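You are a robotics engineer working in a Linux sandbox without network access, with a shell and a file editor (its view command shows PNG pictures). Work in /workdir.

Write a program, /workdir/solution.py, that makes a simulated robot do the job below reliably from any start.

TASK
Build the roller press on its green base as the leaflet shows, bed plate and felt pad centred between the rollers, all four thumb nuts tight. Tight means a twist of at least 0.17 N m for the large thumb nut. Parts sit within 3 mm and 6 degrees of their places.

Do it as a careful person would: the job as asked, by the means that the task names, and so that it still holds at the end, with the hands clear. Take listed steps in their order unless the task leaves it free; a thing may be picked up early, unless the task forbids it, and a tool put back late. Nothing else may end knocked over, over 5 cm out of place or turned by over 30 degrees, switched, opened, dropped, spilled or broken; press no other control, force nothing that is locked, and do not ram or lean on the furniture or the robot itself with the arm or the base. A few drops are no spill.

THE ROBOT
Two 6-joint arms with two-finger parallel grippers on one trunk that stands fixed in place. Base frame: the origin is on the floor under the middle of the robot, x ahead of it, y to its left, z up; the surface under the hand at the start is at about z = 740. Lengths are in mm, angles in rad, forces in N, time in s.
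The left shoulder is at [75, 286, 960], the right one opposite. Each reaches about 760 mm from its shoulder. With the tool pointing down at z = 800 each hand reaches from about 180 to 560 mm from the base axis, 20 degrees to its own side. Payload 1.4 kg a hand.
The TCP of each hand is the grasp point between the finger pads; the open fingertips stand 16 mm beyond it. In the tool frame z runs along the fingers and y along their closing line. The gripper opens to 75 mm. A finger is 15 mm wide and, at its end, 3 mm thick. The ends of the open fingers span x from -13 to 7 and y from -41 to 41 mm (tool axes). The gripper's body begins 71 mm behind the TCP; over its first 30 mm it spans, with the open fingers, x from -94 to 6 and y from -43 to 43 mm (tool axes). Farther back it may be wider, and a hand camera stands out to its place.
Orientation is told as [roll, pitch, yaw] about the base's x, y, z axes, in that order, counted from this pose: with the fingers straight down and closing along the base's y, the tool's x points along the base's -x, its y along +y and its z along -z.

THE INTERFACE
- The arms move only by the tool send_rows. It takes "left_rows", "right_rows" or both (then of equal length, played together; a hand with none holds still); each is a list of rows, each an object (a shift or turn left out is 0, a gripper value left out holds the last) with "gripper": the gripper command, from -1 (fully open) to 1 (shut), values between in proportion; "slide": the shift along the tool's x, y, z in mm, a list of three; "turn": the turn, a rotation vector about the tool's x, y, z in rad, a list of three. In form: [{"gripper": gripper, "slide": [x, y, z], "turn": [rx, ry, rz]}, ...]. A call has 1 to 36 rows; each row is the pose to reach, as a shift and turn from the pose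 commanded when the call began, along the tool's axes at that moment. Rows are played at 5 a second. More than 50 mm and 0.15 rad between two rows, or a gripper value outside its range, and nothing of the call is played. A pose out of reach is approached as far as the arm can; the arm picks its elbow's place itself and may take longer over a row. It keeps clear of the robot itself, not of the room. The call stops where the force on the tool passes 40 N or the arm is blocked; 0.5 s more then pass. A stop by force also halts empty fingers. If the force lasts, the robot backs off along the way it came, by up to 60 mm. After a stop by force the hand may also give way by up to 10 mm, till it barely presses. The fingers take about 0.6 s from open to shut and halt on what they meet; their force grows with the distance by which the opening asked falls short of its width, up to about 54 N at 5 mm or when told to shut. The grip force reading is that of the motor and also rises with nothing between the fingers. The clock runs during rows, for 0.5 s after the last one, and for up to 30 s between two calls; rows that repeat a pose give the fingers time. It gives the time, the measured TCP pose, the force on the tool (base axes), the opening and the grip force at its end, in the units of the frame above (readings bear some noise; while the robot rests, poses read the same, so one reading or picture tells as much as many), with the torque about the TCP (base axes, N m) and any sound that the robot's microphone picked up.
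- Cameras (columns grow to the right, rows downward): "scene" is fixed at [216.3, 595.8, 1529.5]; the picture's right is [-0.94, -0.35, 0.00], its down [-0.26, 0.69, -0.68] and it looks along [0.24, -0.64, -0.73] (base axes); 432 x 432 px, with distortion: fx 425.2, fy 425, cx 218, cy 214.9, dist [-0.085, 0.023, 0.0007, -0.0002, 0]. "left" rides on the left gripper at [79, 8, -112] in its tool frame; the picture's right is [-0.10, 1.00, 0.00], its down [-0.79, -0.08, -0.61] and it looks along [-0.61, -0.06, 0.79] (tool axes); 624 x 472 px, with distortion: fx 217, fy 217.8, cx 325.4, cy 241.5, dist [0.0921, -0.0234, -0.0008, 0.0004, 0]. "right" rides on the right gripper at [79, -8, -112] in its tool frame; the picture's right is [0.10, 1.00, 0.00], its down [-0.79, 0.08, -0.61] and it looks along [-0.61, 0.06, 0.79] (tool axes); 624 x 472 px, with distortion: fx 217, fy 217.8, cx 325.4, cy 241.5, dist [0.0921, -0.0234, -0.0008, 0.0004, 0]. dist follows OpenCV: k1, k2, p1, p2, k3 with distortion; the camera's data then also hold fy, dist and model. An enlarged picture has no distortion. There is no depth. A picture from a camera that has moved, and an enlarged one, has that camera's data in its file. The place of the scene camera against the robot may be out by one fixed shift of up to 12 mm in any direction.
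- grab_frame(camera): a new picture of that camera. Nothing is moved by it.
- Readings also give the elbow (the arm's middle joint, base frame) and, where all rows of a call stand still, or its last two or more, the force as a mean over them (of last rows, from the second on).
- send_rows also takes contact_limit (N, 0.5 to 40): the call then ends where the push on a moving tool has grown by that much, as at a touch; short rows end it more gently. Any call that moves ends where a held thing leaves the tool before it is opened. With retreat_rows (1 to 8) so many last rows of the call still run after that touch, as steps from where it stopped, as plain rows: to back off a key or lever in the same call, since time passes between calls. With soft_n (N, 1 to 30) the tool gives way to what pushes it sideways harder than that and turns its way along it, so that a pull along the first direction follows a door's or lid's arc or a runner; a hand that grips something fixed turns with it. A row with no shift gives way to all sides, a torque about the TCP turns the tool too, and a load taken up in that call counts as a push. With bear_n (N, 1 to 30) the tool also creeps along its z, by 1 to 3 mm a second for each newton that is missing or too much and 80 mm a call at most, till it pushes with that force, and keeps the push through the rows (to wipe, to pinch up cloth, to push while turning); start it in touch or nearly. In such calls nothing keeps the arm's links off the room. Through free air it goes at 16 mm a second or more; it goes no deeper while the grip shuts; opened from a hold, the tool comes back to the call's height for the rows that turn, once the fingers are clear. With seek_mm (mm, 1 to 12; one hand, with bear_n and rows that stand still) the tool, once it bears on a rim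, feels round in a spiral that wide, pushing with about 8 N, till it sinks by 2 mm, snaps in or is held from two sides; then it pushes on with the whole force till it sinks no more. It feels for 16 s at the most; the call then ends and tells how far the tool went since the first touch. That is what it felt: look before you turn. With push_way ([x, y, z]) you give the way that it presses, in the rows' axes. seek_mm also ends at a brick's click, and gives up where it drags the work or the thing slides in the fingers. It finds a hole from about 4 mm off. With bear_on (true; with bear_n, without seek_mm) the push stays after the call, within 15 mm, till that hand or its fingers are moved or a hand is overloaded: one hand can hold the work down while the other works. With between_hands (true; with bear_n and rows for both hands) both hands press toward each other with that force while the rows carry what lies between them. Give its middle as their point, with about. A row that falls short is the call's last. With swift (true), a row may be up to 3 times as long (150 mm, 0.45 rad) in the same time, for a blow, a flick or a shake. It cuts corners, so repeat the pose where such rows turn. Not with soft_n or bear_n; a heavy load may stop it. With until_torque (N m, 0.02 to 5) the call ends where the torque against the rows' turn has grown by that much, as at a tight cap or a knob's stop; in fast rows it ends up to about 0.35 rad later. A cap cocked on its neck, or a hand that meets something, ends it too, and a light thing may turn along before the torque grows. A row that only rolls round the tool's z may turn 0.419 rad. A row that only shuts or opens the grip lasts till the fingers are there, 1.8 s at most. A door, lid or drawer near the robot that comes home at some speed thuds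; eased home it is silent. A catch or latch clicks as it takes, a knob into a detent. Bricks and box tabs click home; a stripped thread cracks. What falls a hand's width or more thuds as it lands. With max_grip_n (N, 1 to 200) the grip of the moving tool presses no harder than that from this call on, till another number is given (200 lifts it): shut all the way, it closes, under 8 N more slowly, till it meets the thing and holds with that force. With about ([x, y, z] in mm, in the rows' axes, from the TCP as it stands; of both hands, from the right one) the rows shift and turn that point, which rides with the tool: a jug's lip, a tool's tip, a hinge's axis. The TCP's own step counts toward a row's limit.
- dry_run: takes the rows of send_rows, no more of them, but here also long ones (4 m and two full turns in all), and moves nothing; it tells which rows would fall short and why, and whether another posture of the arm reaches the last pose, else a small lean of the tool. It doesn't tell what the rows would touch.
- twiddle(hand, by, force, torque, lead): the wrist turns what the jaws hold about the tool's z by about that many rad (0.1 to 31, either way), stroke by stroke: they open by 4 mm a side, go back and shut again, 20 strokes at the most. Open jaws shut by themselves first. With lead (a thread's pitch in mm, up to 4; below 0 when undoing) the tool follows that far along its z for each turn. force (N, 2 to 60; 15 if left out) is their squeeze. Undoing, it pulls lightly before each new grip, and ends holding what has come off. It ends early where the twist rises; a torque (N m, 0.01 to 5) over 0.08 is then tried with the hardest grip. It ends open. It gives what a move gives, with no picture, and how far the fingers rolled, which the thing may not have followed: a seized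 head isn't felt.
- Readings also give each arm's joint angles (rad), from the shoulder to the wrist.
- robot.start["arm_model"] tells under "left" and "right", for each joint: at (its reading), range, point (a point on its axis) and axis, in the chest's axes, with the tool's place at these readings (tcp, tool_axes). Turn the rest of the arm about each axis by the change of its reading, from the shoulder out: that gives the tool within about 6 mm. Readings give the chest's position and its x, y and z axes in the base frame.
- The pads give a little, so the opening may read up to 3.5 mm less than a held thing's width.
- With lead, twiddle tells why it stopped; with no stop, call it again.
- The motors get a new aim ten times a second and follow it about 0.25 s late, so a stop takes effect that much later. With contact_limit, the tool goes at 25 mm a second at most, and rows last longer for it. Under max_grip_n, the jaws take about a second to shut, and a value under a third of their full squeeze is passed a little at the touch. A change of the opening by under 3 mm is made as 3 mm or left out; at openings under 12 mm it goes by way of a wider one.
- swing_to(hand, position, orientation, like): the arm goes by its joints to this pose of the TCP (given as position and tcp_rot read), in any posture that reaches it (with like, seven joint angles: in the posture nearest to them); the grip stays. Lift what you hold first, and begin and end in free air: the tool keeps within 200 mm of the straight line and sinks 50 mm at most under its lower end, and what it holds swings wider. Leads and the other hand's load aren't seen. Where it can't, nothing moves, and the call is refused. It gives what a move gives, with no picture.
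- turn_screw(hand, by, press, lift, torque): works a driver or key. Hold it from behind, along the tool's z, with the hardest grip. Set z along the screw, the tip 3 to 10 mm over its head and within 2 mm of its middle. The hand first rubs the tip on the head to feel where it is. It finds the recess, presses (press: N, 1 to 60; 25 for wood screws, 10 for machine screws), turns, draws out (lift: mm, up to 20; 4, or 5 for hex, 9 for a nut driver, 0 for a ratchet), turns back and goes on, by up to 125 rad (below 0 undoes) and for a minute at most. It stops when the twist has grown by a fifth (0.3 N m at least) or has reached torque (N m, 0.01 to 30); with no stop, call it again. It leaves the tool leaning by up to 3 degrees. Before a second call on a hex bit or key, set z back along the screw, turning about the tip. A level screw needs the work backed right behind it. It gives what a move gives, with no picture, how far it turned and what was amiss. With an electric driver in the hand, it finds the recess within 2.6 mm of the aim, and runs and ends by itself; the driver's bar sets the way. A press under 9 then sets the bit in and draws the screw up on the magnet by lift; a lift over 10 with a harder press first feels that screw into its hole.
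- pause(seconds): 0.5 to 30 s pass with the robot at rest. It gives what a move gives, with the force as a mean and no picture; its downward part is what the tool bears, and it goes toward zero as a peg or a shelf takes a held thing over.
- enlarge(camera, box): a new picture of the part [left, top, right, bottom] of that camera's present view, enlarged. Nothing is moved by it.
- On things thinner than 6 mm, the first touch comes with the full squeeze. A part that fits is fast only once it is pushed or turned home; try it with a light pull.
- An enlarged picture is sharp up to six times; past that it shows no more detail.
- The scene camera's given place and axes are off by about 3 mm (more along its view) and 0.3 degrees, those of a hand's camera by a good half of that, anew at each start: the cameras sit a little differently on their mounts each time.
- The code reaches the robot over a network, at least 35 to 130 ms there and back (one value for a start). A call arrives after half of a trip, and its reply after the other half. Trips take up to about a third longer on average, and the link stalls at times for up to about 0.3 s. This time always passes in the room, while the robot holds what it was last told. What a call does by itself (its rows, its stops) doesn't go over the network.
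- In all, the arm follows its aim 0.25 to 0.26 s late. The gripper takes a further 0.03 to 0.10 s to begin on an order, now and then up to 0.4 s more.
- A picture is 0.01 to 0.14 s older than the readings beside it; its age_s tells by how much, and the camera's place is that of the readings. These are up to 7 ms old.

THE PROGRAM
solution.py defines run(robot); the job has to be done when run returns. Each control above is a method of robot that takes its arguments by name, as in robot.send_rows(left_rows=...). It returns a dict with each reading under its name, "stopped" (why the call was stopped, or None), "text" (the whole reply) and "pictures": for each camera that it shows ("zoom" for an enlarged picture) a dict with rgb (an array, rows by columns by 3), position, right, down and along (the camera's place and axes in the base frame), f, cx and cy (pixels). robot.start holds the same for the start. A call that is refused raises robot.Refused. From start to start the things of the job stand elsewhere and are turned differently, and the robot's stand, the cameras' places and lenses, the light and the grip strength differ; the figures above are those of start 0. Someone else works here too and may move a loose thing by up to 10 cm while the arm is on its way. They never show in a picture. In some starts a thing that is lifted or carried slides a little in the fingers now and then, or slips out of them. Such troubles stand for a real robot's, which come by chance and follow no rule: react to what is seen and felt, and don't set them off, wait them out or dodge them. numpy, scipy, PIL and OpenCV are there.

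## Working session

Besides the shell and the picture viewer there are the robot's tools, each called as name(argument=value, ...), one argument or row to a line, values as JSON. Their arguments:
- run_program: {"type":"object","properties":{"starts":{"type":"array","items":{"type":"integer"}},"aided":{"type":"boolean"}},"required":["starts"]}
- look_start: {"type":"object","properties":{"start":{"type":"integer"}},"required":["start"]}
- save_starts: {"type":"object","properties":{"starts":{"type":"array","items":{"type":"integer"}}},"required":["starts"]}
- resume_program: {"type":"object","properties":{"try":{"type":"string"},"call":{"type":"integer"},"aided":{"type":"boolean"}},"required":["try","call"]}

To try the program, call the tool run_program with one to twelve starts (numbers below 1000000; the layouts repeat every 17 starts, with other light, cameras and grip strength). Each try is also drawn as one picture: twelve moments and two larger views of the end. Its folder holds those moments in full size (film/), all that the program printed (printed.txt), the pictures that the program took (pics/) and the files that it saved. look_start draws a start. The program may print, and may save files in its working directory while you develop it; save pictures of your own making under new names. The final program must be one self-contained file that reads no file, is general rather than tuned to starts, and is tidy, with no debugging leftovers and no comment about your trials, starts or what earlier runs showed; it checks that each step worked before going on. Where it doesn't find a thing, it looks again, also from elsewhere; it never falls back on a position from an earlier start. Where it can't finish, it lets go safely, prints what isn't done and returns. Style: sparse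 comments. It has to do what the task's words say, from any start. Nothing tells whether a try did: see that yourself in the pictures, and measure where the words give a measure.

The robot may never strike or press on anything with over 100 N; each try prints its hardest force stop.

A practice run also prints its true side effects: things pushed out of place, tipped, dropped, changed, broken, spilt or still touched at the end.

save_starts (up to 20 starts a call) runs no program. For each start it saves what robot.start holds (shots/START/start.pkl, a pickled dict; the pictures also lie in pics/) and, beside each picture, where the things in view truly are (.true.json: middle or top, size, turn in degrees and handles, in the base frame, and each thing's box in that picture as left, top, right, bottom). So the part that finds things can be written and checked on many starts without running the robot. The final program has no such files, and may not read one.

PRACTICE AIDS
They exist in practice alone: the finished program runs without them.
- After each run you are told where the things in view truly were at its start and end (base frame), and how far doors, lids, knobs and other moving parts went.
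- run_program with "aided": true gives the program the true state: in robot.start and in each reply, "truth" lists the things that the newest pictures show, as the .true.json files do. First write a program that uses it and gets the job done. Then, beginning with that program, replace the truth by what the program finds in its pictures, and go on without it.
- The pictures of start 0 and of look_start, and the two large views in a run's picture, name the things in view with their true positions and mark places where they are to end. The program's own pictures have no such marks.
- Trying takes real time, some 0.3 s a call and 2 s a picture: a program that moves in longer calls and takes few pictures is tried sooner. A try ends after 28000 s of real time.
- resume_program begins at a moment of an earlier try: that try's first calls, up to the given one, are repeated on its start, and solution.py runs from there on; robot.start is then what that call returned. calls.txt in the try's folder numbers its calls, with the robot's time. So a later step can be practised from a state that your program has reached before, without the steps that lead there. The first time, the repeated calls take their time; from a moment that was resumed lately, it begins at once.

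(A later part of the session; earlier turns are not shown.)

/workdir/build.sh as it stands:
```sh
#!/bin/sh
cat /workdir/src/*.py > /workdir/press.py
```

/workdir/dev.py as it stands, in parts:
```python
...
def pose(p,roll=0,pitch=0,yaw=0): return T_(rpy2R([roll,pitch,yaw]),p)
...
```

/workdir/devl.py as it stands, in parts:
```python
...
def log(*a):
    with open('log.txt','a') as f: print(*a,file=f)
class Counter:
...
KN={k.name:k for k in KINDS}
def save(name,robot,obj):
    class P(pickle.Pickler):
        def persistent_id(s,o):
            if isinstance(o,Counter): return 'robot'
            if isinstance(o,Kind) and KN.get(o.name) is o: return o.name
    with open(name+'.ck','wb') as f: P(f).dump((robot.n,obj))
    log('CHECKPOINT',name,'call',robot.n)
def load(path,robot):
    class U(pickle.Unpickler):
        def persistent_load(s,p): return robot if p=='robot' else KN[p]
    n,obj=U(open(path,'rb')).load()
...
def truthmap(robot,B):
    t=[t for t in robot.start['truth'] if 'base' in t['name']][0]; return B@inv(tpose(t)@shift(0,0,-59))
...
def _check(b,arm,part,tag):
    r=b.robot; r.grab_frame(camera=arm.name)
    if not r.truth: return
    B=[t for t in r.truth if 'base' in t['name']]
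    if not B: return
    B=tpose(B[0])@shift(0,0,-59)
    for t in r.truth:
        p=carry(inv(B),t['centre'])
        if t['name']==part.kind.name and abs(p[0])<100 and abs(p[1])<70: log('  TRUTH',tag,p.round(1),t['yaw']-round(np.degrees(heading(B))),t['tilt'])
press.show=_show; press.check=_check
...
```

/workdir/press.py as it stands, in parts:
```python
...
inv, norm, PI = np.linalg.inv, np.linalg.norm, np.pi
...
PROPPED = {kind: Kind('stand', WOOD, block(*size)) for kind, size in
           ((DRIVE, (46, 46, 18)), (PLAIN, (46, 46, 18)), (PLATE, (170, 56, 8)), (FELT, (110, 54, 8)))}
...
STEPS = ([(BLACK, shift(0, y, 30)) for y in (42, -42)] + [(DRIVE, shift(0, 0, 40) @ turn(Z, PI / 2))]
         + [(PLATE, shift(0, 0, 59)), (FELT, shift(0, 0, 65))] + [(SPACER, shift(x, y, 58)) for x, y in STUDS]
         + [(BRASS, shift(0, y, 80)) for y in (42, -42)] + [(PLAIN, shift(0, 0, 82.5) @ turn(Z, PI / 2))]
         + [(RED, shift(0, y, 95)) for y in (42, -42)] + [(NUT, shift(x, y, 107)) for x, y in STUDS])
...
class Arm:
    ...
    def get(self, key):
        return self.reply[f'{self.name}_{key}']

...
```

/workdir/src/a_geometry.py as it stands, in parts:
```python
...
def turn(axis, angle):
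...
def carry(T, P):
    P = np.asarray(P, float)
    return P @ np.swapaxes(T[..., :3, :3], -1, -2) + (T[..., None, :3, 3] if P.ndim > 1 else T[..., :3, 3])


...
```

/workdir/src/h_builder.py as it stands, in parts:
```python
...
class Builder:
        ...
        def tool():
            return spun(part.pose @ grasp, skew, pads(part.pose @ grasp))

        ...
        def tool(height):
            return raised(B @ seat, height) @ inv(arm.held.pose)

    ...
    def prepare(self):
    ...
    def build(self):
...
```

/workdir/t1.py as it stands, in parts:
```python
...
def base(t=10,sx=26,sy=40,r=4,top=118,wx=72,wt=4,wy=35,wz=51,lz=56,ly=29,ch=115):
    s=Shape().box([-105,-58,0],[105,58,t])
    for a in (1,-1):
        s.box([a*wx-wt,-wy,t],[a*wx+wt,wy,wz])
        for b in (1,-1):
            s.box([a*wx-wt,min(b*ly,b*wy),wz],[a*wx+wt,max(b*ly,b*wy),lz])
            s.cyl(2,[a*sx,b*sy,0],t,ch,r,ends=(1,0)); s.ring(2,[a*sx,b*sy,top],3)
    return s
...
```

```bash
        show(view, kind, fit, (), 'held')
        note('   held', fit.score, *np.split(to_vector(inv(T) @ fit.pose), 2), arm.width)
        if fit.score > 0.45:
            arm.held.pose = inv(tool) @ fit.pose

    def sight_base(self, arm, part=None):
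        """Where the base is, as this hand sees it from here, and that view."""
        B = self.base.pose
        view = arm.look(carry(B, BASE_CORNERS))
        others = blockers(view, [t for t in self.bench.things if t is not self.base] + [part] * bool(part))
        for poses, reach, doubt in (([B], 7, [2, 2, 1.5, .005, .005, .008]),
                                    (spun(B, np.linspace(-.2, .2, 11)), 40, [30, 30, 1.5, .005, .005, .2])):
            fit = max((Fit([view], BASE.shape, T, doubt, others, guess=B)
                       for T in search(view, BASE.shape, poses, reach, others, 2) + [B]), key=lambda f: f.score)
            show(view, BASE, fit, others, 'base')
            note('   base', fit.score, *np.split(to_vector(inv(B) @ fit.pose), 2))
            if fit.score > 0.5:
                if norm(carry(fit.pose, BASE.corners) - carry(B, BASE.corners), axis=1).max() > 6:
                    self.move_base(fit.pose)
                return fit.pose, view
        self.base.flat = False
        raise Trouble('the base is not where it was')

    # Handling

    def take_off(self, part):
        """Takes a part off the bench's list; its stand stays."""
        self.bench.things.remove(part)
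        kind, p = part.kind, part.pose[:3, 3]
        if kind in PROPPED and 1 < p[Z] - BOARD - kind.half[Z] < 14:
            stand = PROPPED[kind]
            self.bench.things.append(Thing(stand, shift(*p[:2], BOARD + stand.half[Z]) @ turn(Z, heading(part.pose))))

    def lose(self, part):
        self.missing.append(part.kind)
        self.last_seen.append(np.r_[part.pose[:2, 3], BOARD])

    def pick(self, arm, part, stop, choice):
        kind, opening, width, skew = part.kind, stop.openings[choice], stop.widths[choice], stop.skews[choice]
        grasp = kind.grasps[stop.grasps[choice]]
        part.pose = part.pose @ kind.twins[stop.twins[choice]]

        def tool():
            return spun(part.pose @ grasp, skew, pads(part.pose @ grasp))

        self.travel(arm, arm.solve(raised(tool(), HOVER)), opening)
        pose = self.refit(arm, part)
        if pose is None:
            self.take_off(part)
            self.lose(part)
            raise Trouble(f'the {kind.name} is not where it was')
        part.pose = pose
        T, tip = tool(), np.array([0, 0, 12.])
        above = carry(pose, kind.cloud[:, :3])[:, Z].max() - carry(T, hand_points(opening))[:, Z].min() + 4
        arm.glide(arm.solve(raised(T, np.array([HOVER - 10, above]))), step=20)
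        arm.align(raised(T, above), tip, np.r_[np.full(2, np.clip((opening - width) / 8, 0.5, 1.5)), 3, .03, .03, .02])
        arm.line(T, step=12)
        arm.align(T, tip, [2, 2, 1.2, .04, .04, .04], 2)
        arm.grip(0, max_grip_n=kind.squeeze)
        note('   gripped', arm.width, arm.get('gripper_force'), *np.split(to_vector(inv(T) @ arm.tool()), 2))
        self.take_off(part)
        if not -4 < arm.width - width < 3 + 25 * abs(skew):
            arm.grip(opening)
            self.lose(part)
            raise Trouble(f'the fingers missed the {kind.name}')
        held = inv(grasp)
        held[[X, Z], 3] = (inv(arm.tool()) @ T @ held)[[X, Z], 3]
        arm.held, arm.load, arm.pinch = Thing(kind, held), kind.mass, min(arm.width, width)
        arm.line(raised(arm.tool(), HOVER), step=20)
        self.inspect(arm, skew)

    def release(self, arm, part, opening, height):
        part.pose, part.flat = arm.tool() @ arm.held.pose, True
        arm.held, arm.load = None, 0.
        self.bench.things.append(part)
        arm.grip(opening)
        T = arm.tool()
        arm.glide(arm.solve(raised(T, np.linspace(0, height, 6)[1:])), step=16)

    def put(self, arm, part, stop, choice):
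        """Sets the held part down on the board."""
        place = stop.pose @ part.kind.twins[stop.twins[choice]]
        self.travel(arm, arm.solve(raised(place @ inv(arm.held.pose), HOVER)))
        self.inspect(arm)
        T = place @ inv(arm.held.pose)
        arm.line(T, step=12)
        arm.align(T, arm.held.pose[:3, 3], [5, 5, 1, .03, .03, .2], 3)
        self.release(arm, part, stop.openings[choice], HOVER)
        part.pose = shift(*part.pose[:2, 3], place[Z, 3]) @ frame(place[:3, :3])

    def mount(self, arm, part, stop, choice, seat):
        """Brings the held part to its seat on the base."""
        kind, seat = part.kind, seat @ part.kind.twins[stop.twins[choice]]
        top = STUD_TOP + kind.half[Z] - seat[Z, 3]
        entry = max({DRIVE: 21, PLAIN: 13, PLATE: 6, FELT: 3}.get(kind, top), stop.drop)
        bottom = np.r_[0, 0, -kind.half[Z]] @ seat[:3, :3]
        slop = np.array([.4, .4, 1.5, .015, .015, 0.5 if kind in (SPACER, NUT) else .01])

        def tool(height):
            return raised(B @ seat, height) @ inv(arm.held.pose)

        def height():
            return carry(inv(B) @ arm.tool() @ arm.held.pose, bottom)[Z] + kind.half[Z] - seat[Z, 3]

        B = self.base.pose
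        self.travel(arm, arm.solve(tool(top + 22)))
        for attempt in range(4):
            arm.line(tool(top + 5), step=12)
            self.inspect(arm)
            B, _ = self.sight_base(arm, Thing(kind, arm.tool() @ arm.held.pose))
            point = carry(arm.held.pose, bottom)
            if entry < top or norm((tool(top) - arm.tool())[:2, 3]) > 6:
                arm.line(tool(top + 5), step=12)
                arm.align(tool(top + 5), point, 2.5 * slop, 2)
                arm.line(tool(entry + 3), step=12)
            dip = jacobian(chain(arm.q + arm.faults[0]), carry(inv(arm.foot) @ arm.tool(), point))[:3, 1]
            miss = arm.align(shift(*(3 * dip[:2] / dip[Z])) @ tool(entry + 3), point, slop)
            check(self, arm, part, 'aligned')
            goal = max(entry - 8, stop.drop)
            arm.nudge(np.array([0, (goal - height()) / dip[Z], 0, 0, 0, 0]))
            note('   entered', miss, height() - entry, to_vector(inv(B @ seat) @ arm.tool() @ arm.held.pose)[:2])
            if goal < entry - 4 < height():
                self.wiggle(arm, tool(goal - 2), point, kind not in (SPACER, NUT))
                note('   WIGGLED', height() - entry, to_vector(inv(B @ seat) @ arm.tool() @ arm.held.pose)[:2])
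            if not goal < entry - 3 < height():
                if height() > stop.drop + 1.5:
                    arm.glide(arm.solve(tool(np.linspace(height(), stop.drop, 5)[1:])), step=12)
                if height() > stop.drop + 3.5:
                    self.wiggle(arm, tool(max(stop.drop - 3, height() - 12)), point, False)
                    arm.line(tool(stop.drop), step=12)
                note('   seated', height() - stop.drop, to_vector(inv(B @ seat) @ arm.tool() @ arm.held.pose)[:2], ((arm.aim - arm.ease()) * 1000).round())
                if height() < stop.drop + 4:
                    break
        else:
            raise Trouble(f'the {kind.name} does not go to its seat')
        self.release(arm, part, stop.openings[choice], top + 15 - stop.drop)
        part.pose = raised(self.base.pose @ seat, THREAD * (kind is NUT))
        check(self, arm, part, 'released')

    def wiggle(self, arm, T, point, twist):
        """Leads the held part round in a widening spiral about a pose that lies beyond what it rests on."""
        t = np.linspace(0, 6 * PI, 37)[1:]
        r = np.minimum(0.8 + t / 7, 2.6)
        path = shift(r * np.cos(t), r * np.sin(t)) @ spun(T, 0.025 * twist * np.sin(2.4 * t), carry(T, point))
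        arm.glide(arm.solve(path), step=2.5)

    def verify(self, arm, part, seat):
        """Makes sure that a part sits on the base as it should."""
        kind, place = part.kind, inv(self.base.pose) @ part.pose
        for attempt in range(3):
            if attempt:
                arm = self.look_at(carry(part.pose, kind.corners), 240) or arm
            B, view = self.sight_base(arm)
            others = [(t.kind.shape, B @ inv(self.base.pose) @ t.pose, 0.3) for t in (self.base, *self.built)]
            fits = [Fit([view], kind.shape, T, np.r_[[8 if kind in (PLATE, FELT) else 1.5] * 2, 1.5, [.03] * 3], others, guess=B @ place)
                    for T in [B @ place] + search(view, kind.shape, [B @ place], 8, others, 1)]
            fit = max(fits, key=lambda f: f.score)
            off = to_vector(inv(B @ place) @ fit.pose)
            show(view, kind, fit, others, 'verify')
            note('   verify', fit.score, fit.count, *np.split(off, 2))
            if fit.score > 0.45 and fit.count > 15 and norm(off[:3]) < 2.6:
                self.built[part] = seat
                return
        if fit.score > 0.45:
            part.pose = self.base.pose @ inv(B) @ fit.pose
        else:
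            self.bench.things.remove(part)
            self.lose(part)
        raise Trouble(f'the {kind.name} is not in its place')

    def deliver(self, kind, seat):
        """Takes a loose part of this kind to a seat."""
        loose = [t for t in self.bench.things if t.kind is kind and t not in self.built]
        for relayed in (False, True):
            cost, moves, part = min((plan(self.arms, self.bench, t, seat_stops(self.arms, self.bench, t, self.base.pose, seat), relayed) + (t,)
                                     for t in loose), key=lambda p: p[0])
            if cost < GOOD.get(kind, 6):
                break
        note(' plan', cost, part.pose[:3, 3], describe(moves))
        if not moves:
            raise Trouble(f'no way to handle the {kind.name}')
        for arm, start, taking, stop, leaving in moves:
            self.pick(arm, part, start, taking)
            if stop.drop is None:
                self.put(arm, part, stop, leaving)
        self.mount(arm, part, stop, leaving, seat)
        self.verify(arm, part, seat)

    def tighten(self, nut):
        """Runs a nut down stroke by stroke and pulls it tight."""
        nut.pose = self.base.pose @ self.built[nut]
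        arm, tools = strokes(self.arms, self.bench, nut)
        if arm is None:
            raise Trouble('no room to turn a nut')
        self.travel(arm, arm.solve(raised(tools[0], 35)), 40)
        B, _ = self.sight_base(arm)
        tools = shift(*(B @ self.built[nut] - nut.pose)[:3, 3]) @ tools
        arm.line(raised(tools[0], 3), step=12)
        swing, turned = STROKE_STEP * (len(tools) - 1), 0.
        note(' strokes', arm.name, swing, round(np.degrees(np.arccos(-tools[0, Z, Z]))))
        while turned < 80:
            lift = 3 * max(0, 1 - turned / 33)
            arm.grip(0, max_grip_n=40)
            if abs(arm.width - 22.5) > 2.5:
                raise Trouble('the fingers missed a nut')
            arm.load = -0.25 * (turned < 3)
            reason = arm.glide(arm.solve(raised(tools[1:], lift - 0.5)), step=90, swift=True, hold=1, until_torque=0.18)
            arm.load = 0.
            at = np.abs(to_vector(inv(tools) @ arm.tool())[:, 3:]).sum(1).argmin()
            turned += STROKE_STEP * at
            note('    stroke', turned, arm.width, carry(inv(nut.pose) @ arm.tool() @ inv(tools[0]), nut.pose[:3, 3]), arm.get('torque'), reason and reason[-70:-40])
            check(self, arm, nut, 'turned')
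            arm.grip(40)
            arm.glide(arm.solve(raised(tools[max(at - 1, 0)::-1], lift + 0.5)), step=110, swift=True, hold=1)
            if reason and self.pull_tight(arm, tools[:5]):
                break
        arm.line(raised(arm.tool(), 40), step=16)
        if turned >= 80:
            raise Trouble('a nut does not get tight')

    def pull_tight(self, arm, tools):
        """Turns a nut on till the fingers slip, and tells whether the twist was enough."""
        for squeeze in (40, 200):
            arm.grip(0, max_grip_n=squeeze)
            arm.glide(arm.solve(tools[1:]), step=25, hold=3)
            twist = arm.get('torque')[Z]
            note('    pull', squeeze, arm.get('torque'), ((arm.aim - arm.ease()) * 1000).round())
            arm.grip(40)
            arm.glide(arm.solve(tools[-2::-1]))
            if not 0.2 < twist < 0.34:
                break
        return twist > 0.28

    def draw_near(self):
        """Slides the base nearer with both hands, if it stands far off."""
        B, goal = self.base.pose, site(self.arms, self.bench, self.base)
        grips = {} if goal is None else {arm: wall_grip(arm, self.bench, self.base, goal) for arm in self.arms}
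        note(' site', goal is not None and (goal - B)[:2, 3])
        if not grips or any(G is None for G in grips.values()):
            return
        for arm, G in grips.items():
            (self.drive if arm.side < 0 else self.travel)(arm, arm.solve(raised(B @ G, 80)), 28)
            T = self.sight_base(arm)[0] @ G
            arm.glide(arm.solve(raised(T, np.array([60, 40, 22]))), step=20)
            arm.align(raised(T, 22), [0, 0, 12.], [1.5, 1.5, 3, .03, .03, .03], 3)
            arm.line(T, step=12)
            arm.grip(0, max_grip_n=200)
            if abs(arm.width - 9.6) > 3:
                raise Trouble('the fingers missed the wall of the base')
            grips[arm] = inv(B) @ arm.tool()

        def lead(poses, load):
            aims = {}
            for arm, G in grips.items():
                arm.load, q = load, arm.solve(poses @ G)
                aims[arm] = (q + arm.droop(q) + LAG * np.tanh((q[-1] - arm.q) / 0.005))[np.r_[:len(q), -1, -1]]
            perform(aims)
            return between(*(arm.tool() @ inv(G) for arm, G in grips.items()), 0.5)

        now = lead(raised(B, np.linspace(0, 5, 4)), 0.9)
        now = lead(raised(between(B, goal, np.linspace(0, 1, 22)), 5), 0.9)
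        self.move_base(now)
        lead(raised(self.base.pose, np.zeros(2)), 0.)
        perform({arm: [arm.ease()] * 3 for arm in grips}, 28, 1)
        for arm in grips:
            arm.line(raised(arm.tool(), 80), step=20)
        self.drive(arm, arm.parked())
        arm = self.look_at(carry(self.base.pose, BASE_CORNERS), 300)
        self.move_base(self.sight_base(arm)[0])
        note(' slid', (self.base.pose - B)[:2, 3])

    def recover(self):
        """Gets the hands clear and empty after a trouble, and finds what has gone astray."""
        for arm in self.arms:
            if arm.held and not arm.pinch:
                self.lose(Thing(arm.held.kind, arm.tool() @ arm.held.pose))
                arm.held = None
            if not arm.held:
                arm.load = 0.
                arm.grip(max(arm.width + 6, 16))
            T = arm.tool()
            rise = BOARD + STUD_TOP + 50 - carry(T, hand_points(arm.width))[:, Z].min()
            if rise > 5:
                arm.glide(arm.solve(raised(T, np.linspace(0, rise, 8)[1:])), step=20)
            arm.unsure = True
        for arm in self.arms:
            if arm.held:
                self.lay_down(arm)
        if not self.base.flat:
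            self.find_base()
            self.base.flat = True
        if self.missing:
            self.search(self.last_seen or self.lookouts())
            self.last_seen = []

    def lay_down(self, arm):
        """Puts the held part on a free spot."""
        kind = arm.held.kind
        part = Thing(kind, arm.tool() @ arm.held.pose)
        grasp = np.abs(to_vector(arm.held.pose @ kind.grasps) * [1, 1, 1, 60, 60, 60]).sum(1).argmin()
        rest, a = np.where(np.arange(len(kind.grasps)) == grasp, 0, NEVER), 0
        stops = resting_stops([arm], self.bench, part, kind.rests)
        while stops:
            stop = min(stops, key=lambda s: s.best()[grasp])
            choice = stop.choose(a, grasp)
            if stop.best()[grasp] >= NEVER:
                break
            if stop.openings[choice]:
                return self.put(arm, part, stop, choice)
            stop.check(rest)
        raise Trouble(f'no place for the {kind.name}')

    def persist(self, step, *arguments, tries=5):
        """Does a step, and again after a trouble."""
        for attempt in range(tries):
            note('STEP', step.__name__, getattr(arguments[0], 'name', '') if arguments else '', max(a.reply['clock'] for a in self.arms))
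            try:
                if attempt:
                    self.recover()
                return step(*arguments)
            except Trouble as trouble:
                note(' TROUBLE', trouble)
                if attempt == tries - 1:
                    raise

    def prepare(self):
        for arm in self.arms:
            arm.swing(arm.parked())
        self.bench.clutter = 90
        self.find_base()
        self.calibrate()
        self.survey()
        self.bench.clutter = 0

    def build(self):
        self.persist(self.draw_near)
        flip = turn(Z, PI * (self.base.pose[X, Y] < 0))
        for kind, seat in STEPS:
            self.persist(self.deliver, kind, flip @ seat)
            if kind is NUT:
                self.persist(self.tighten, list(self.built)[-1])
        for arm in self.arms:
            self.drive(arm, arm.parked())
E
python - <<'E'
p='/workdir/src/f_planner.py'; s=open(p).read()
s=s.replace("NEVER, HOVER, RELAY = 1e6, 45., 4.","NEVER, HOVER, RELAY, STROKE_STEP = 1e6, 45., 4., PI / 24\nGOOD = {PLATE: 8, FELT: 9, RED: 8}")
s=s.replace("np.radians(np.arange(0, 720, 7.5)), (0.","np.arange(0, 4 * PI, STROKE_STEP), (0.")
open(p,'w').write(s)
p='/workdir/src/a_geometry.py'; s=open(p).read()
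s=s.replace('''def check(*a): pass
''','''def check(*a): pass


def describe(moves):
    f = lambda s, i: '%.0f°/%.2f' % (np.degrees(np.arccos(-s.tools[i][2, 2])), arm.solve(s.tools[i])[2])
    o = []
    for arm, s0, i0, s1, i1 in moves:
        o.append('%s w%.0f/%.0f%s %s>%s%s' % (arm.name[0], s0.widths[i0], s0.openings[i0], ' skew%.2f' % s0.skews[i0] if s0.skews[i0] else '', f(s0, i0), f(s1, i1), ' d%d' % s1.drop if s1.drop is not None else ' @%s' % s1.pose[:3, 3].round()))
    return '; '.join(o)
''')
open(p,'w').write(s)
E
./build.sh; python -c "import press"
```

```text
(no output)
```

```bash
cd /workdir; python - <<'E'
p='devl.py'; s=open(p).read()
s=s.replace('''    r=b.robot; r.grab_frame(camera=arm.name)
    if not r.truth: return''','''    r=b.robot
    if not r.truth or tag=='turned' and np.random.rand()<.75: return
    r.grab_frame(camera=arm.name)''').replace("log('  TRUTH'","log('     TRUTH'")
s=s.replace("and abs(p[0])<100 and abs(p[1])<70:","and norm(p-carry(inv(b.base.pose),(arm.tool()@arm.held.pose if arm.held else part.pose)[:3,3])*[1,1,1]*[np.sign(b.base.pose[1,0]*B[1,0])]*3 if 0 else (p[:2]/[100,70]))<1:")
s=s.replace("and norm(p-carry(inv(b.base.pose),(arm.tool()@arm.held.pose if arm.held else part.pose)[:3,3])*[1,1,1]*[np.sign(b.base.pose[1,0]*B[1,0])]*3 if 0 else (p[:2]/[100,70]))<1:","and norm(p[:2]/[100,70])<1:")
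s=s.replace("            if isinstance(o,Kind) and KN.get(o.name) is o: return o.name","            if isinstance(o,Kind) and KN.get(o.name) is o: return o.name\n            if isinstance(o,Kind) and o.name=='stand': return 'stand:'+[k.name for k in PROPPED if PROPPED[k] is o][0]")
s=s.replace("return robot if p=='robot' else KN[p]","return robot if p=='robot' else PROPPED[KN[p[6:]]] if p[:6]=='stand:' else KN[p]")
s+='''
def report(robot,b):
    T=robot.start.get('truth')
    if not T: return
    M=truthmap(robot,b.base.pose)
    if M[0,0]<0: M=truthmap(robot,b.base.pose@turn(Z,PI))
    for t in b.bench.things[1:]:
        c=[x for x in T if x['name']==t.kind.name and norm(carry(M,x['centre'])-t.pose[:3,3])<30]
        log(' FOUND',t.kind.name,t.pose[:3,3].round(),round(np.degrees(np.arccos(t.pose[2,2]))),t.flat,'%.2f'%t.rating,*[((t.pose[:3,3]-carry(M,x['centre'])).round(),x['tilt']) for x in c[:1]])
def guarded(f):
    import traceback
    def run(robot):
        try: f(robot)
        except Exception: log(traceback.format_exc()[-900:])
    return run
_persist=Builder.persist
def persist(self,step,*a,**k):
    _persist(self,step,*a,**k); save('s%d%s'%(len(self.built),'t'*(step.__name__=='tighten')),self.robot,self)
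Builder.persist=persist
'''
open(p,'w').write(s)
p='src/h_builder.py'; s=open(p).read()
s=s.replace("for kind, seat in STEPS:\n            self.persist(self.deliver","for kind, seat in STEPS[len(self.built):]:\n            self.persist(self.deliver")
s=s.replace("        self.persist(self.draw_near)\n","        if not self.built:\n            self.persist(self.draw_near)\n")
open(p,'w').write(s)
E
./build.sh; cat > solution.py <<'E'
import sys; sys.path.insert(0,'/workdir')
from devl import *
@guarded
def run(robot):
    robot=Counter(robot); b=Builder(robot)
    b.prepare(); report(robot,b); save('p',robot,b)
    b.build(); log('DONE',b.arms[0].reply['clock'])
E
cp solution.py full.py
cat > lg <<'E'
#!/bin/sh
# lg [run-dir-glob] [max indent]
for d in $(ls -d /workdir/runs/${1:-$(ls /workdir/runs | tail -1)}*); do echo "== $d"; grep -Ev "^ {$((${2:-20}+1)),}" $d/log.txt | grep -v CHECKPOINT | sed -E 's/array//g; s/([^ ]) +/\1 /g; s/\[ /[/g; s/ \]/]/g; s/\.([] ])/\1/g'; done
E
```

```text
(no output)
```

run_program(
  starts=[8,3,7],
  aided=true,
)

```text
start 8: the program ran to its end; ended at 1065 s after 638 calls; force stops 0; side effects: none; picture: runs/035_start8/film.png
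truly, at the start (base frame, mm): green press base middle [455.0, 40.0, 808.0], turned -90.0 degrees; black saddle middle [230.0, 185.0, 761.0], turned 47.0 degrees; brass saddle middle [269.0, 322.0, 759.0], turned 58.0 degrees; red bar middle [295.0, -140.0, 754.0], turned -90.0 degrees; black saddle middle [434.0, 428.0, 765.0], turned 69.0 degrees; brass saddle middle [347.0, 330.0, 759.0], turned -90.0 degrees; red bar middle [585.0, -124.0, 745.0], turned 90.0 degrees; drive roller middle [470.0, 226.0, 773.0], turned -90.0 degrees; press bed plate middle [520.0, -225.0, 761.0], turned -90.0 degrees; hard felt pad middle [428.0, -200.0, 759.0], turned -90.0 degrees; plain steel roller middle [470.0, 319.0, 773.0], turned -90.0 degrees; white spacer middle [431.0, -328.0, 761.0], turned -172.0 degrees; white spacer middle [397.0, -341.0, 761.0], turned -10.0 degrees; white spacer middle [376.0, -258.0, 761.0], turned -87.0 degrees; white spacer middle [345.0, -239.0, 761.0], turned -45.0 degrees; large thumb nut middle [305.0, 127.0, 756.0], turned -90.0 degrees
truly, at the end (base frame, mm): green press base middle [399.0, 23.0, 808.0], turned -90.0 degrees; black saddle middle [356.0, 23.0, 779.0], turned -90.0 degrees; brass saddle middle [269.0, 322.0, 759.0], turned 58.0 degrees; red bar middle [295.0, -140.0, 754.0], turned -90.0 degrees; black saddle middle [441.0, 23.0, 779.0], turned -89.0 degrees; brass saddle middle [347.0, 330.0, 759.0], turned -90.0 degrees; red bar middle [585.0, -124.0, 745.0], turned 90.0 degrees; drive roller middle [397.0, 23.0, 789.0], turned -90.0 degrees; press bed plate middle [400.0, 17.0, 811.0], turned -90.0 degrees; hard felt pad middle [398.0, -20.0, 816.0], turned -90.0 degrees; plain steel roller middle [470.0,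 319.0, 773.0], turned -90.0 degrees; white spacer middle [431.0, -328.0, 761.0], turned -172.0 degrees; white spacer middle [397.0, -341.0, 761.0], turned -10.0 degrees; white spacer middle [376.0, -258.0, 761.0], turned -87.0 degrees; white spacer middle [345.0, -239.0, 761.0], turned -45.0 degrees; large thumb nut middle [292.0, 76.0, 756.0], turned -117.0 degrees

start 3: the program ran to its end; ended at 815 s after 484 calls; force stops 0; side effects: none; picture: runs/035_start3/film.png
truly, at the start (base frame, mm): green press base middle [516.0, 145.0, 808.0], turned -89.0 degrees; black saddle middle [306.0, 77.0, 765.0], turned -70.0 degrees; brass saddle middle [348.0, 462.0, 759.0], turned -93.0 degrees; red bar middle [340.0, -66.0, 754.0], turned 106.0 degrees; black saddle middle [280.0, 420.0, 756.0], turned -92.0 degrees; brass saddle middle [398.0, 499.0, 759.0], turned 127.0 degrees; red bar middle [397.0, -40.0, 754.0], turned -90.0 degrees; drive roller middle [520.0, 326.0, 773.0], turned -90.0 degrees; press bed plate middle [570.0, -125.0, 761.0], turned -90.0 degrees; hard felt pad middle [478.0, -100.0, 759.0], turned -90.0 degrees; plain steel roller middle [520.0, 419.0, 773.0], turned -90.0 degrees; white spacer middle [472.0, -219.0, 761.0], turned -111.0 degrees; white spacer middle [510.0, -246.0, 761.0], turned -161.0 degrees; white spacer middle [334.0, -153.0, 761.0], turned 126.0 degrees; white spacer middle [412.0, -211.0, 761.0], turned -146.0 degrees; large thumb nut middle [355.0, 227.0, 756.0], turned -90.0 degrees
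truly, at the end (base frame, mm): green press base middle [517.0, 146.0, 808.0], turned -89.0 degrees; black saddle middle [558.0, 147.0, 779.0], turned -89.0 degrees; brass saddle middle [348.0, 462.0, 759.0], turned -93.0 degrees; red bar middle [340.0, -66.0, 754.0], turned 106.0 degrees; black saddle middle [474.0, 145.0, 779.0], turned 91.0 degrees; brass saddle middle [398.0, 499.0, 759.0], turned 127.0 degrees; red bar middle [397.0, -40.0, 754.0], turned -90.0 degrees; drive roller middle [514.0, 146.0, 789.0], turned -90.0 degrees; press bed plate middle [517.0, 144.0, 808.0], turned -89.0 degrees; hard felt pad middle [524.0, 149.0, 814.0], turned -96.0 degrees; plain steel roller middle [520.0, 420.0, 773.0], turned -90.0 degrees; white spacer middle [473.0, -218.0, 761.0], turned -111.0 degrees; white spacer middle [511.0, -245.0, 761.0], turned -161.0 degrees; white spacer middle [335.0, -153.0, 761.0], turned 126.0 degrees; white spacer middle [413.0, -211.0, 761.0], turned -146.0 degrees; large thumb nut middle [355.0, 227.0, 756.0], turned -90.0 degrees

start 7: the program ran to its end; ended at 367 s after 194 calls; force stops 0; side effects: rp low1 is still touched; picture: runs/035_start7/film.png
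truly, at the start (base frame, mm): green press base middle [505.0, 190.0, 808.0], turned -90.0 degrees; black saddle middle [283.0, 369.0, 756.0], turned -88.0 degrees; brass saddle middle [318.0, 482.0, 759.0], turned -17.0 degrees; red bar middle [332.0, 32.0, 754.0], turned -12.0 degrees; black saddle middle [455.0, 577.0, 765.0], turned 41.0 degrees; brass saddle middle [397.0, 480.0, 759.0], turned -90.0 degrees; red bar middle [397.0, 10.0, 754.0], turned -90.0 degrees; drive roller middle [520.0, 376.0, 773.0], turned -90.0 degrees; press bed plate middle [570.0, -75.0, 761.0], turned -90.0 degrees; hard felt pad middle [478.0, -50.0, 759.0], turned -90.0 degrees; plain steel roller middle [520.0, 469.0, 773.0], turned -90.0 degrees; white spacer middle [485.0, -192.0, 761.0], turned 70.0 degrees; white spacer middle [501.0, -138.0, 761.0], turned 142.0 degrees; white spacer middle [353.0, -118.0, 761.0], turned 158.0 degrees; white spacer middle [379.0, -167.0, 761.0], turned 43.0 degrees; large thumb nut middle [355.0, 277.0, 756.0], turned -90.0 degrees
truly, at the end (base frame, mm): green press base middle [507.0, 189.0, 808.0], turned -90.0 degrees; black saddle middle [283.0, 369.0, 756.0], turned -88.0 degrees; brass saddle middle [319.0, 482.0, 759.0], turned -17.0 degrees; red bar middle [333.0, 32.0, 754.0], turned -12.0 degrees; black saddle middle [548.0, 188.0, 951.0], turned 90.0 degrees; brass saddle middle [398.0, 480.0, 759.0], turned -90.0 degrees; red bar middle [398.0, 10.0, 754.0], turned -90.0 degrees; drive roller middle [521.0, 376.0, 773.0], turned -90.0 degrees; press bed plate middle [571.0, -75.0, 761.0], turned -90.0 degrees; hard felt pad middle [479.0, -50.0, 759.0], turned -90.0 degrees; plain steel roller middle [521.0, 469.0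, 773.0], turned -90.0 degrees; white spacer middle [486.0, -192.0, 761.0], turned 70.0 degrees; white spacer middle [502.0, -138.0, 761.0], turned 142.0 degrees; white spacer middle [354.0, -118.0, 761.0], turned 158.0 degrees; white spacer middle [380.0, -167.0, 761.0], turned 42.0 degrees; large thumb nut middle [356.0, 277.0, 756.0], turned -90.0 degrees
```

```bash
cd /workdir; ./lg 035_start8 5 | cut -c1-170 | grep -v "calib\|blob"
```

```text
== /workdir/runs/035_start8
 misses 3.14 [464.4 23.2 749] 1.54
  look [504.4 343.2 749] False ['black s', 'black s', 'drive r', 'press b', 'hard fe'] 18
  look [334.4 343.2 749] False ['black s', 'drive r', 'press b', 'hard fe', 'white s'] 15
  look [334.4 123.2 749] False ['black s', 'drive r', 'press b', 'hard fe', 'white s'] 13
  look [524.4 123.2 749] False ['black s', 'drive r', 'press b', 'hard fe', 'white s'] 12
  look [504.4 -296.8 749] False ['black s', 'drive r', 'press b', 'hard fe', 'white s'] 12
  look [334.4 -296.8 749] False ['black s', 'drive r', 'white s', 'large t', 'large t'] 5
  look [334.4 -76.8 749] False ['black s', 'drive r', 'large t'] 3
  look [524.4 -76.8 749] False ['black s', 'drive r'] 2
  look [485.9 208.2 771.8] True ['black s', 'drive r'] 2
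  look [524.4 -76.8 749] False ['black s'] 1
  look [334.4 -76.8 749] False ['black s'] 1
  look [334.4 -296.8 749] False ['black s'] 1
  look [504.4 -296.8 749] False ['black s'] 1
  look [524.4 123.2 749] False ['black s'] 1
  look [334.4 123.2 749] False ['black s'] 1
  look [334.4 343.2 749] False ['black s'] 1
  look [245.2 174.8 759.7] True ['black s'] 1
 FOUND brass saddle [289 312 759] 0 True 0.84 (([0., 0., 0]), 0)
 FOUND brass saddle [367 317 760] 0 True 0.88 (([1., 0., 1]), 0)
 FOUND black saddle [457 412 765] 0 True 0.83 (([1., 1., 0]), 0)
 FOUND plain steel roller [489 303 773] 0 True 0.67 (([-0., 1., 0]), 4)
 FOUND large thumb nut [317 116 756] 0 True 0.79 (([-0., 0., -0]), 0)
 FOUND large thumb nut [304 64 756] 0 True 0.73
 FOUND press bed plate [522 -244 759] 1 True 0.99 (([2., -0., -2]), 0)
 FOUND hard felt pad [431 -216 758] 0 True 0.93 (([2., -0., -1]), 0)
 FOUND red bar [591 -145 744] 1 True 0.86 (([2., 0., -1]), 0)
 FOUND red bar [300 -151 753] 2 True 0.62 (([2., -0., -1]), 0)
 FOUND white spacer [347 -252 761] 0 True 0.64 (([2., -0., 0]), 0)
 FOUND white spacer [430 -344 761] 0 True 0.80 (([2., -0., 0]), 0)
 FOUND white spacer [377 -272 761] 0 True 0.70 (([2., -0., 0]), 0)
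 FOUND large thumb nut [313 -59 756] 0 True 0.81
 FOUND white spacer [395 -356 761] 0 True 0.95 (([2., -1., 0]), 0)
 FOUND large thumb nut [315 -1 756] 0 True 0.74
 FOUND drive roller [484 209 773] 1 True 0.91 (([-2., 1., -0]), 3)
 FOUND black saddle [243 177 761] 11 False 0.70 (([-1., 1., 0]), 11)
STEP draw_near 253.1
 site [-66 -20]
   base 0.88 [0.4 -1.4 -0.5] [-0.002 -0.001 -0]
   base 0.74 [-0.3 -0.6 -0.2] [-0 0.001 0.001]
  STOPPED a pose was out of reach clock: 282.4
left_position: [402.5, 102.0, 805.0]
left_tcp_rot: [0.082, -0.238, -0.03]
left_wrist_force: [6.1, -3.1, -10.2]
left_torque: [-0.04, 0.07, -0.04]
left_gripper_width: 9.9
left_gripper_force: 50.1
left_joint angles: [0.55, 0.625, 0.0, 1.703, 0.648, 1.759, 0.515]
left_elbow: [209.0, 209.1, 
  STOPPED a pose was out of reach clock: 282.4
left_position: [402.5, 102.0, 805.0]
left_tcp_rot: [0.082, -0.238, -0.03]
left_wrist_force: [6.1, -3.1, -10.2]
left_torque: [-0.04, 0.07, -0.04]
left_gripper_width: 9.9
left_gripper_force: 50.1
left_joint angles: [0.55, 0.625, 0.0, 1.703, 0.648, 1.759, 0.515]
left_elbow: [209.0, 209.1, 
   base 0.8 [-0.5 4.9 0.2] [-0.001 -0 -0.006]
 slid [-56.2 -15]
STEP deliver black saddle 302.0
 plan 2.55 [457.3 412.4 765.2] l w14/38 40°/2.06>40°/1.60 d0
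   refit 0.87 0.83 [0.7 -0.1 0.8] [-0.007 0.002 -0.001]
   gripped 13.3 50.2 [0.5 1.6 1.1] [-0.006 -0.007 0.001]
   held 0.89 [1.2 -0.1 -0.2] [-0.015 0.013 -0.007] 13.6
   held 0.86 [-0.015 0.05 -0.059] [-0.005 0.001 0.002] 13.6
   base 0.82 [-1.4 1 -0.4] [0.001 0 -0]
     TRUTH aligned [0 42 136] 1.0 1
   entered 1.88 -5.37 [0.3 -0.5]
   seated 0.74 [-0.9 1.1] [-4 21 14 -12 -11 -8]
     TRUTH released [0 42 30] 1.0 0
   base 0.83 [-1.6 1.7 -1.2] [0.003 0 -0.001]
   verify 0.79 122.11 [-0.5 0.2 0.1] [0.008 -0 0.01]
STEP deliver black saddle 340.3
 plan 5.19 [243.3 177.2 761.5] l w14/46 skew-0.25 11°/2.65>0°/1.33 d3
   refit 0.69 0.6 [2.1 -1.4 0.2] [-0.008 -0.007 0.004]
   gripped 13.3 49.8 [-0.1 0.2 -0.4] [-0.001 -0.011 -0.007]
   held 0.72 [1.3 0.6 -0.1] [0.021 -0.008 -0.002] 13.3
   held 0.89 [-0.117 -0.005 0.271] [-0.003 0.004 -0.001] 13.3
   base 0.82 [-0.9 -0.7 -1.1] [-0 -0 -0]
     TRUTH aligned [2 -40 136] 0.0 1
     TRUTH aligned [0 42 30] 1.0 0
   entered 3.05 -7.23 [0.6 -0.9]
   seated 0.65 [0.173 0.205] [-3 28 2 -0 -12 -6]
     TRUTH released [1 -42 30] 0.0 0
     TRUTH released [0 42 30] 1.0 0
   base 0.82 [-0.3 0.8 -1] [0.002 -0.002 0.001]
   verify 0.76 84.26 [0.3 0.4 0.1] [-0.005 -0.001 0.001]
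STEP deliver drive roller 378.4
 plan 1.99 [483.8 209.2 772.8] l w30/54 21°/1.74>28°/1.84 d0
   refit 0.79 0.74 [3.7 -0.5 -1.6] [-0 -0.003 -0.003]
   gripped 29.4 50.1 [-1.1 0.3 0.2] [-0 -0.005 -0.002]
   held 0.78 [-0.1 0.2 0.7] [0 0.009 0.001] 29.4
   held 0.8 [-0.056 0.169 -0.013] [-0 0.001 0.003] 29.4
   base 0.85 [-1.1 -0.2 -0.4] [-0.002 0.002 0]
     TRUTH aligned [0 0 65] 1.0 24
   entered 4.99 -3.57 [-1.1 -5.6]
   WIGGLED -12.04 [1.4 -2]
   seated 0.96 [-1.2 0.2] [-2 22 17 -26 13 9]
     TRUTH released [0 -2 40] 0.0 27
   base 0.82 [-0.3 1.1 -0.7] [0.002 -0.001 0.001]
   verify 0.87 161.26 [-2.4 0.9 -0.2] [-0 0.006 -0.005]
STEP deliver press bed plate 434.3
 plan 4.43 [522.3 -244.3 758.7] r w56/75 51°/1.14>50°/2.00 d0
   refit 0.92 0.78 [-2.5 2.9 1.7] [-0.012 0.011 -0]
   gripped 55.5 50.3 [1.5 -0.8 -2.5] [0.002 -0.003 0.005]
   held 0.78 [-1.7 0.4 0.8] [0.002 0.005 0.01] 55.5
   held 0.72 [0.03 0.065 -0.12] [-0.005 -0.001 -0.003] 55.5
   base 0.76 [-0.8 -0.7 1.7] [-0.006 0.003 0.001]
     TRUTH aligned [1 1 69] 0.0 1
   entered 3.36 -4.42 [0.1 1.4]
   seated 2.09 [1 -0.9] [6 -22 22 -15 29 -13]
     TRUTH released [3 1 59] 0.0 0
   base 0.76 [-1.1 -0.1 -0.2] [-0 -0.002 -0.002]
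   verify 0.93 169.39 [-0.8 -0.8 -0.5] [-0.002 -0.001 -0.001]
STEP deliver hard felt pad 480.1
 plan 7.67 [431 -215.8 757.6] r w54/75 20°/1.80>20°/1.11 d10
   refit 0.94 0.89 [-1 0.8 0.3] [-0.005 0.002 0]
   gripped 53.9 5.6 [2.2 -0.1 -0.4] [-0.001 0.003 0.001]
   held 0.92 [-0.7 0.5 0.3] [-0.003 0.008 -0.007] 53.9
   held 0.9 [-0.3 -0 0.3] [0.001 0.004 -0.002] 53.9
   base 0.82 [-0.2 0.4 0.2] [-0.001 0.001 -0.001]
     TRUTH aligned [2 1 78] 0.0 1
   entered 5.2 1.84 [-0.3 -0.7]
   seated -0.85 [-1.6 -2.4] [6 -19 11 -4 8 1]
     TRUTH released [3 2 65] 0.0 0
   base 0.78 [-0 -0 -0.8] [-0.001 -0.004 0]
   verify 0.95 121.92 [-6.1 -1.9 4.2] [0.002 0.001 -0.005]
   base 0.73 [-0.1 0.2 0.4] [-0.003 -0.001 -0]
   verify 0.89 131.2 [-2.4 -2.7 -0.4] [-0.005 0.003 -0.006]
   base 0.78 [0.1 -0.5 0.1] [-0.003 -0.002 -0.001]
   verify 0.89 139.13 [-2.4 -2.6 -0.1] [-0.009 0.006 -0.006]
 TROUBLE the hard felt pad is not in its place
STEP deliver hard felt pad 522.6
 plan 6.35 [410.7 5.7 813.9] l w54/75 20°/1.84>20°/1.83 d10
   refit 0.92 0.83 [0.6 -0.1 -0.7] [-0.002 -0.002 0.001]
   gripped 55.8 8.9 [-1.2 2 0.7] [-0.013 -0 -0.005]
   held 0.9 [-0.2 0.2 -15.3] [0.001 -0.286 0.015] 55.8
   held 0.49 [4.9 1.2 -15.5] [0 -0.4 -0] 55.8
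   base 0.66 [-0.4 -0.6 -0.4] [-0.002 0.001 0.002]
     TRUTH aligned [43 -2 67] 1.0 2
   entered 2.62 3.56 [-0.09 -0.004]
   seated 3.29 [-0.5 -0] [-4 18 -15 -3 -28 6]
     TRUTH released [43 -1 67] 0.0 2
   base 0.79 [0.1 -0.1 -1.5] [0.001 -0.001 -0.001]
   verify 0.38 179.37 [0.6 -1.2 4.1] [-0.013 -0.052 -0.004]
   base 0.7 [-0.8 1.7 0.1] [0.001 0 0]
   verify 0.43 195.27 [0.8 -0.2 5.8] [-0.035 0.03 -0.026]
   base 0.74 [-0.2 0.6 -0.1] [-0.001 -0.002 0.001]
   verify 0.41 224.56 [1.6 -0.1 6.1] [-0.035 0.029 -0.027]
 TROUBLE the hard felt pad is not in its place
STEP deliver hard felt pad 581.0
  look [408.2 8.2 749] False ['hard fe'] 1
  look [468.2 -91.8 749] False ['hard fe'] 1
  look [661.8 -189.9 754.5] True ['hard fe'] 1
  look [665.2 -166.3 756.2] True ['hard fe'] 1
  look [278.2 -91.8 749] False ['hard fe'] 1
  look [278.2 -311.8 749] False ['hard fe'] 1
  look [448.2 -311.8 749] False ['hard fe'] 1
  look [468.2 108.2 749] False ['hard fe'] 1
  look [278.2 108.2 749] False ['hard fe'] 1
  look [278.2 328.2 749] False ['hard fe'] 1
  look [448.2 328.2 749] False ['hard fe'] 1
  look [440 -20 749] True ['hard fe'] 1
  look [350 -20 749] True ['hard fe'] 1
  look [440 70 749] True ['hard fe'] 1
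  look [350 70 749] True ['hard fe'] 1
  look [440 -110 749] True ['hard fe'] 1
  look [530 -20 749] True ['hard fe'] 1
  look [350 -110 749] True ['hard fe'] 1
  look [530 70 749] True ['hard fe'] 1
  look [260 -20 749] True ['hard fe'] 1
  look [440 160 749] True ['hard fe'] 1
  look [260 70 749] True ['hard fe'] 1
  look [350 160 749] True ['hard fe'] 1
  look [530 -110 749] True ['hard fe'] 1
  look [260 -110 749] True ['hard fe'] 1
  look [530 160 749] True ['hard fe'] 1
  look [440 -200 749] True ['hard fe'] 1
  look [260 160 749] True ['hard fe'] 1
  look [620 -20 749] True ['hard fe'] 1
  look [350 -200 749] True ['hard fe'] 1
  look [620 70 749] True ['hard fe'] 1
  look [530 -200 749] True ['hard fe'] 1
  look [620 -110 749] True ['hard fe'] 1
  look [440 250 749] True ['hard fe'] 1
  look [350 250 749] True ['hard fe'] 1
  look [260 -200 749] True ['hard fe'] 1
  look [620 160 749] True ['hard fe'] 1
  look [530 250 749] True ['hard fe'] 1
  look [260 250 749] True ['hard fe'] 1
  look [620 -200 749] True ['hard fe'] 1
  look [672.6 -162.4 749] True ['hard fe'] 1
  look [440 -290 749] True ['hard fe'] 1
  look [350 -290 749] True ['hard fe'] 1
  look [620 250 749] True ['hard fe'] 1
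  look [530 -290 749] True ['hard fe'] 1
  look [260 -290 749] True ['hard fe'] 1
  look [440 340 749] True ['hard fe'] 1
  look [350 340 749] True ['hard fe'] 1
  look [530 340 749] True ['hard fe'] 1
  look [260 340 749] True ['hard fe'] 1
  look [620 -290 749] True ['hard fe'] 1
  look [440 -380 749] True ['hard fe'] 1
  look [350 -380 749] True ['hard fe'] 1
  look [620 340 749] True ['hard fe'] 1
  look [530 -380 749] True ['hard fe'] 1
  look [260 -380 749] True ['hard fe'] 1
  look [440 430 749] True ['hard fe'] 1
  look [350 430 749] True ['hard fe'] 1
  look [530 430 749] True ['hard fe'] 1
  look [620 -380 749] True ['hard fe'] 1
  look [260 430 749] True ['hard fe'] 1
  look [620 430 749] True ['hard fe'] 1
 TROUBLE not found: hard felt pad
STEP deliver hard felt pad 963.0
  look [408.2 8.2 749] False ['hard fe'] 1
  look [468.2 -91.8 749] False ['hard fe'] 1
  look [278.2 -91.8 749] False ['hard fe'] 1
  look [278.2 -311.8 749] False ['hard fe'] 1
  look [448.2 -311.8 749] False ['hard fe'] 1
  look [468.2 108.2 749] False ['hard fe'] 1
  look [278.2 108.2 749] False ['hard fe'] 1
  look [278.2 328.2 749] False ['hard fe'] 1
  look [448.2 328.2 749] False ['hard fe'] 1
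  look [440 -20 749] True ['hard fe'] 1
  look [350 -20 749] True ['hard fe'] 1
  look [440 70 749] True ['hard fe'] 1
  look [350 70 749] True ['hard fe'] 1
  look [440 -110 749] True ['hard fe'] 1
  look [659.3 -162.7 768.2] True ['hard fe'] 1
  look [663.4 -178.4 753.5] True ['hard fe'] 1
 plan 11.72 [664.4 -177 754.9] r w54/75 skew-0.26 50°/0.71>50°/1.98 d10
   refit 0.35 0.25 [-2.5 -19.2 -1.4] [0.004 -0.005 0.001]
 TROUBLE the hard felt pad is not where it was
STEP deliver hard felt pad 1051.6
  look [664.4 -177 749] False ['hard fe'] 1
  look [644.1 -107.1 744.1] True ['hard fe'] 1
 plan 1000000.0 [643.3 -109.3 745.7] 
 TROUBLE no way to handle the hard felt pad
Traceback (most recent call last):
  File "/workdir/devl.py", line 145, in run
    try: f(robot)
  File "solution.py", line 7, in run
    b.build(); log('DONE',b.arms[0].reply['clock'])
    ~~~~~~~^^
  File "/workdir/press.py", line 1869, in build
    self.persist(self.deliver, kind, flip @ seat)
    ~~~~~~~~~~~~^^^^^^^^^^^^^^^^^^^^^^^^^^^^^^^^^
  File "/workdir/devl.py", line 150, in persist
    _persist(self,step,*a,**k); save('s%d%s'%(len(self.built),'t'*(step.__name__=='tighten')),self.robot,self)
    ~~~~~~~~^^^^^^^^^^^^^^^^^^
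  File "/workdir/press.py", line 1849, in persist
    return step(*arguments)
  File "/workdir/press.py", line 1710, in deliver
    raise Trouble(f'no way to handle the {kind.name}')
press.Trouble: no way to handle the hard felt pad
```

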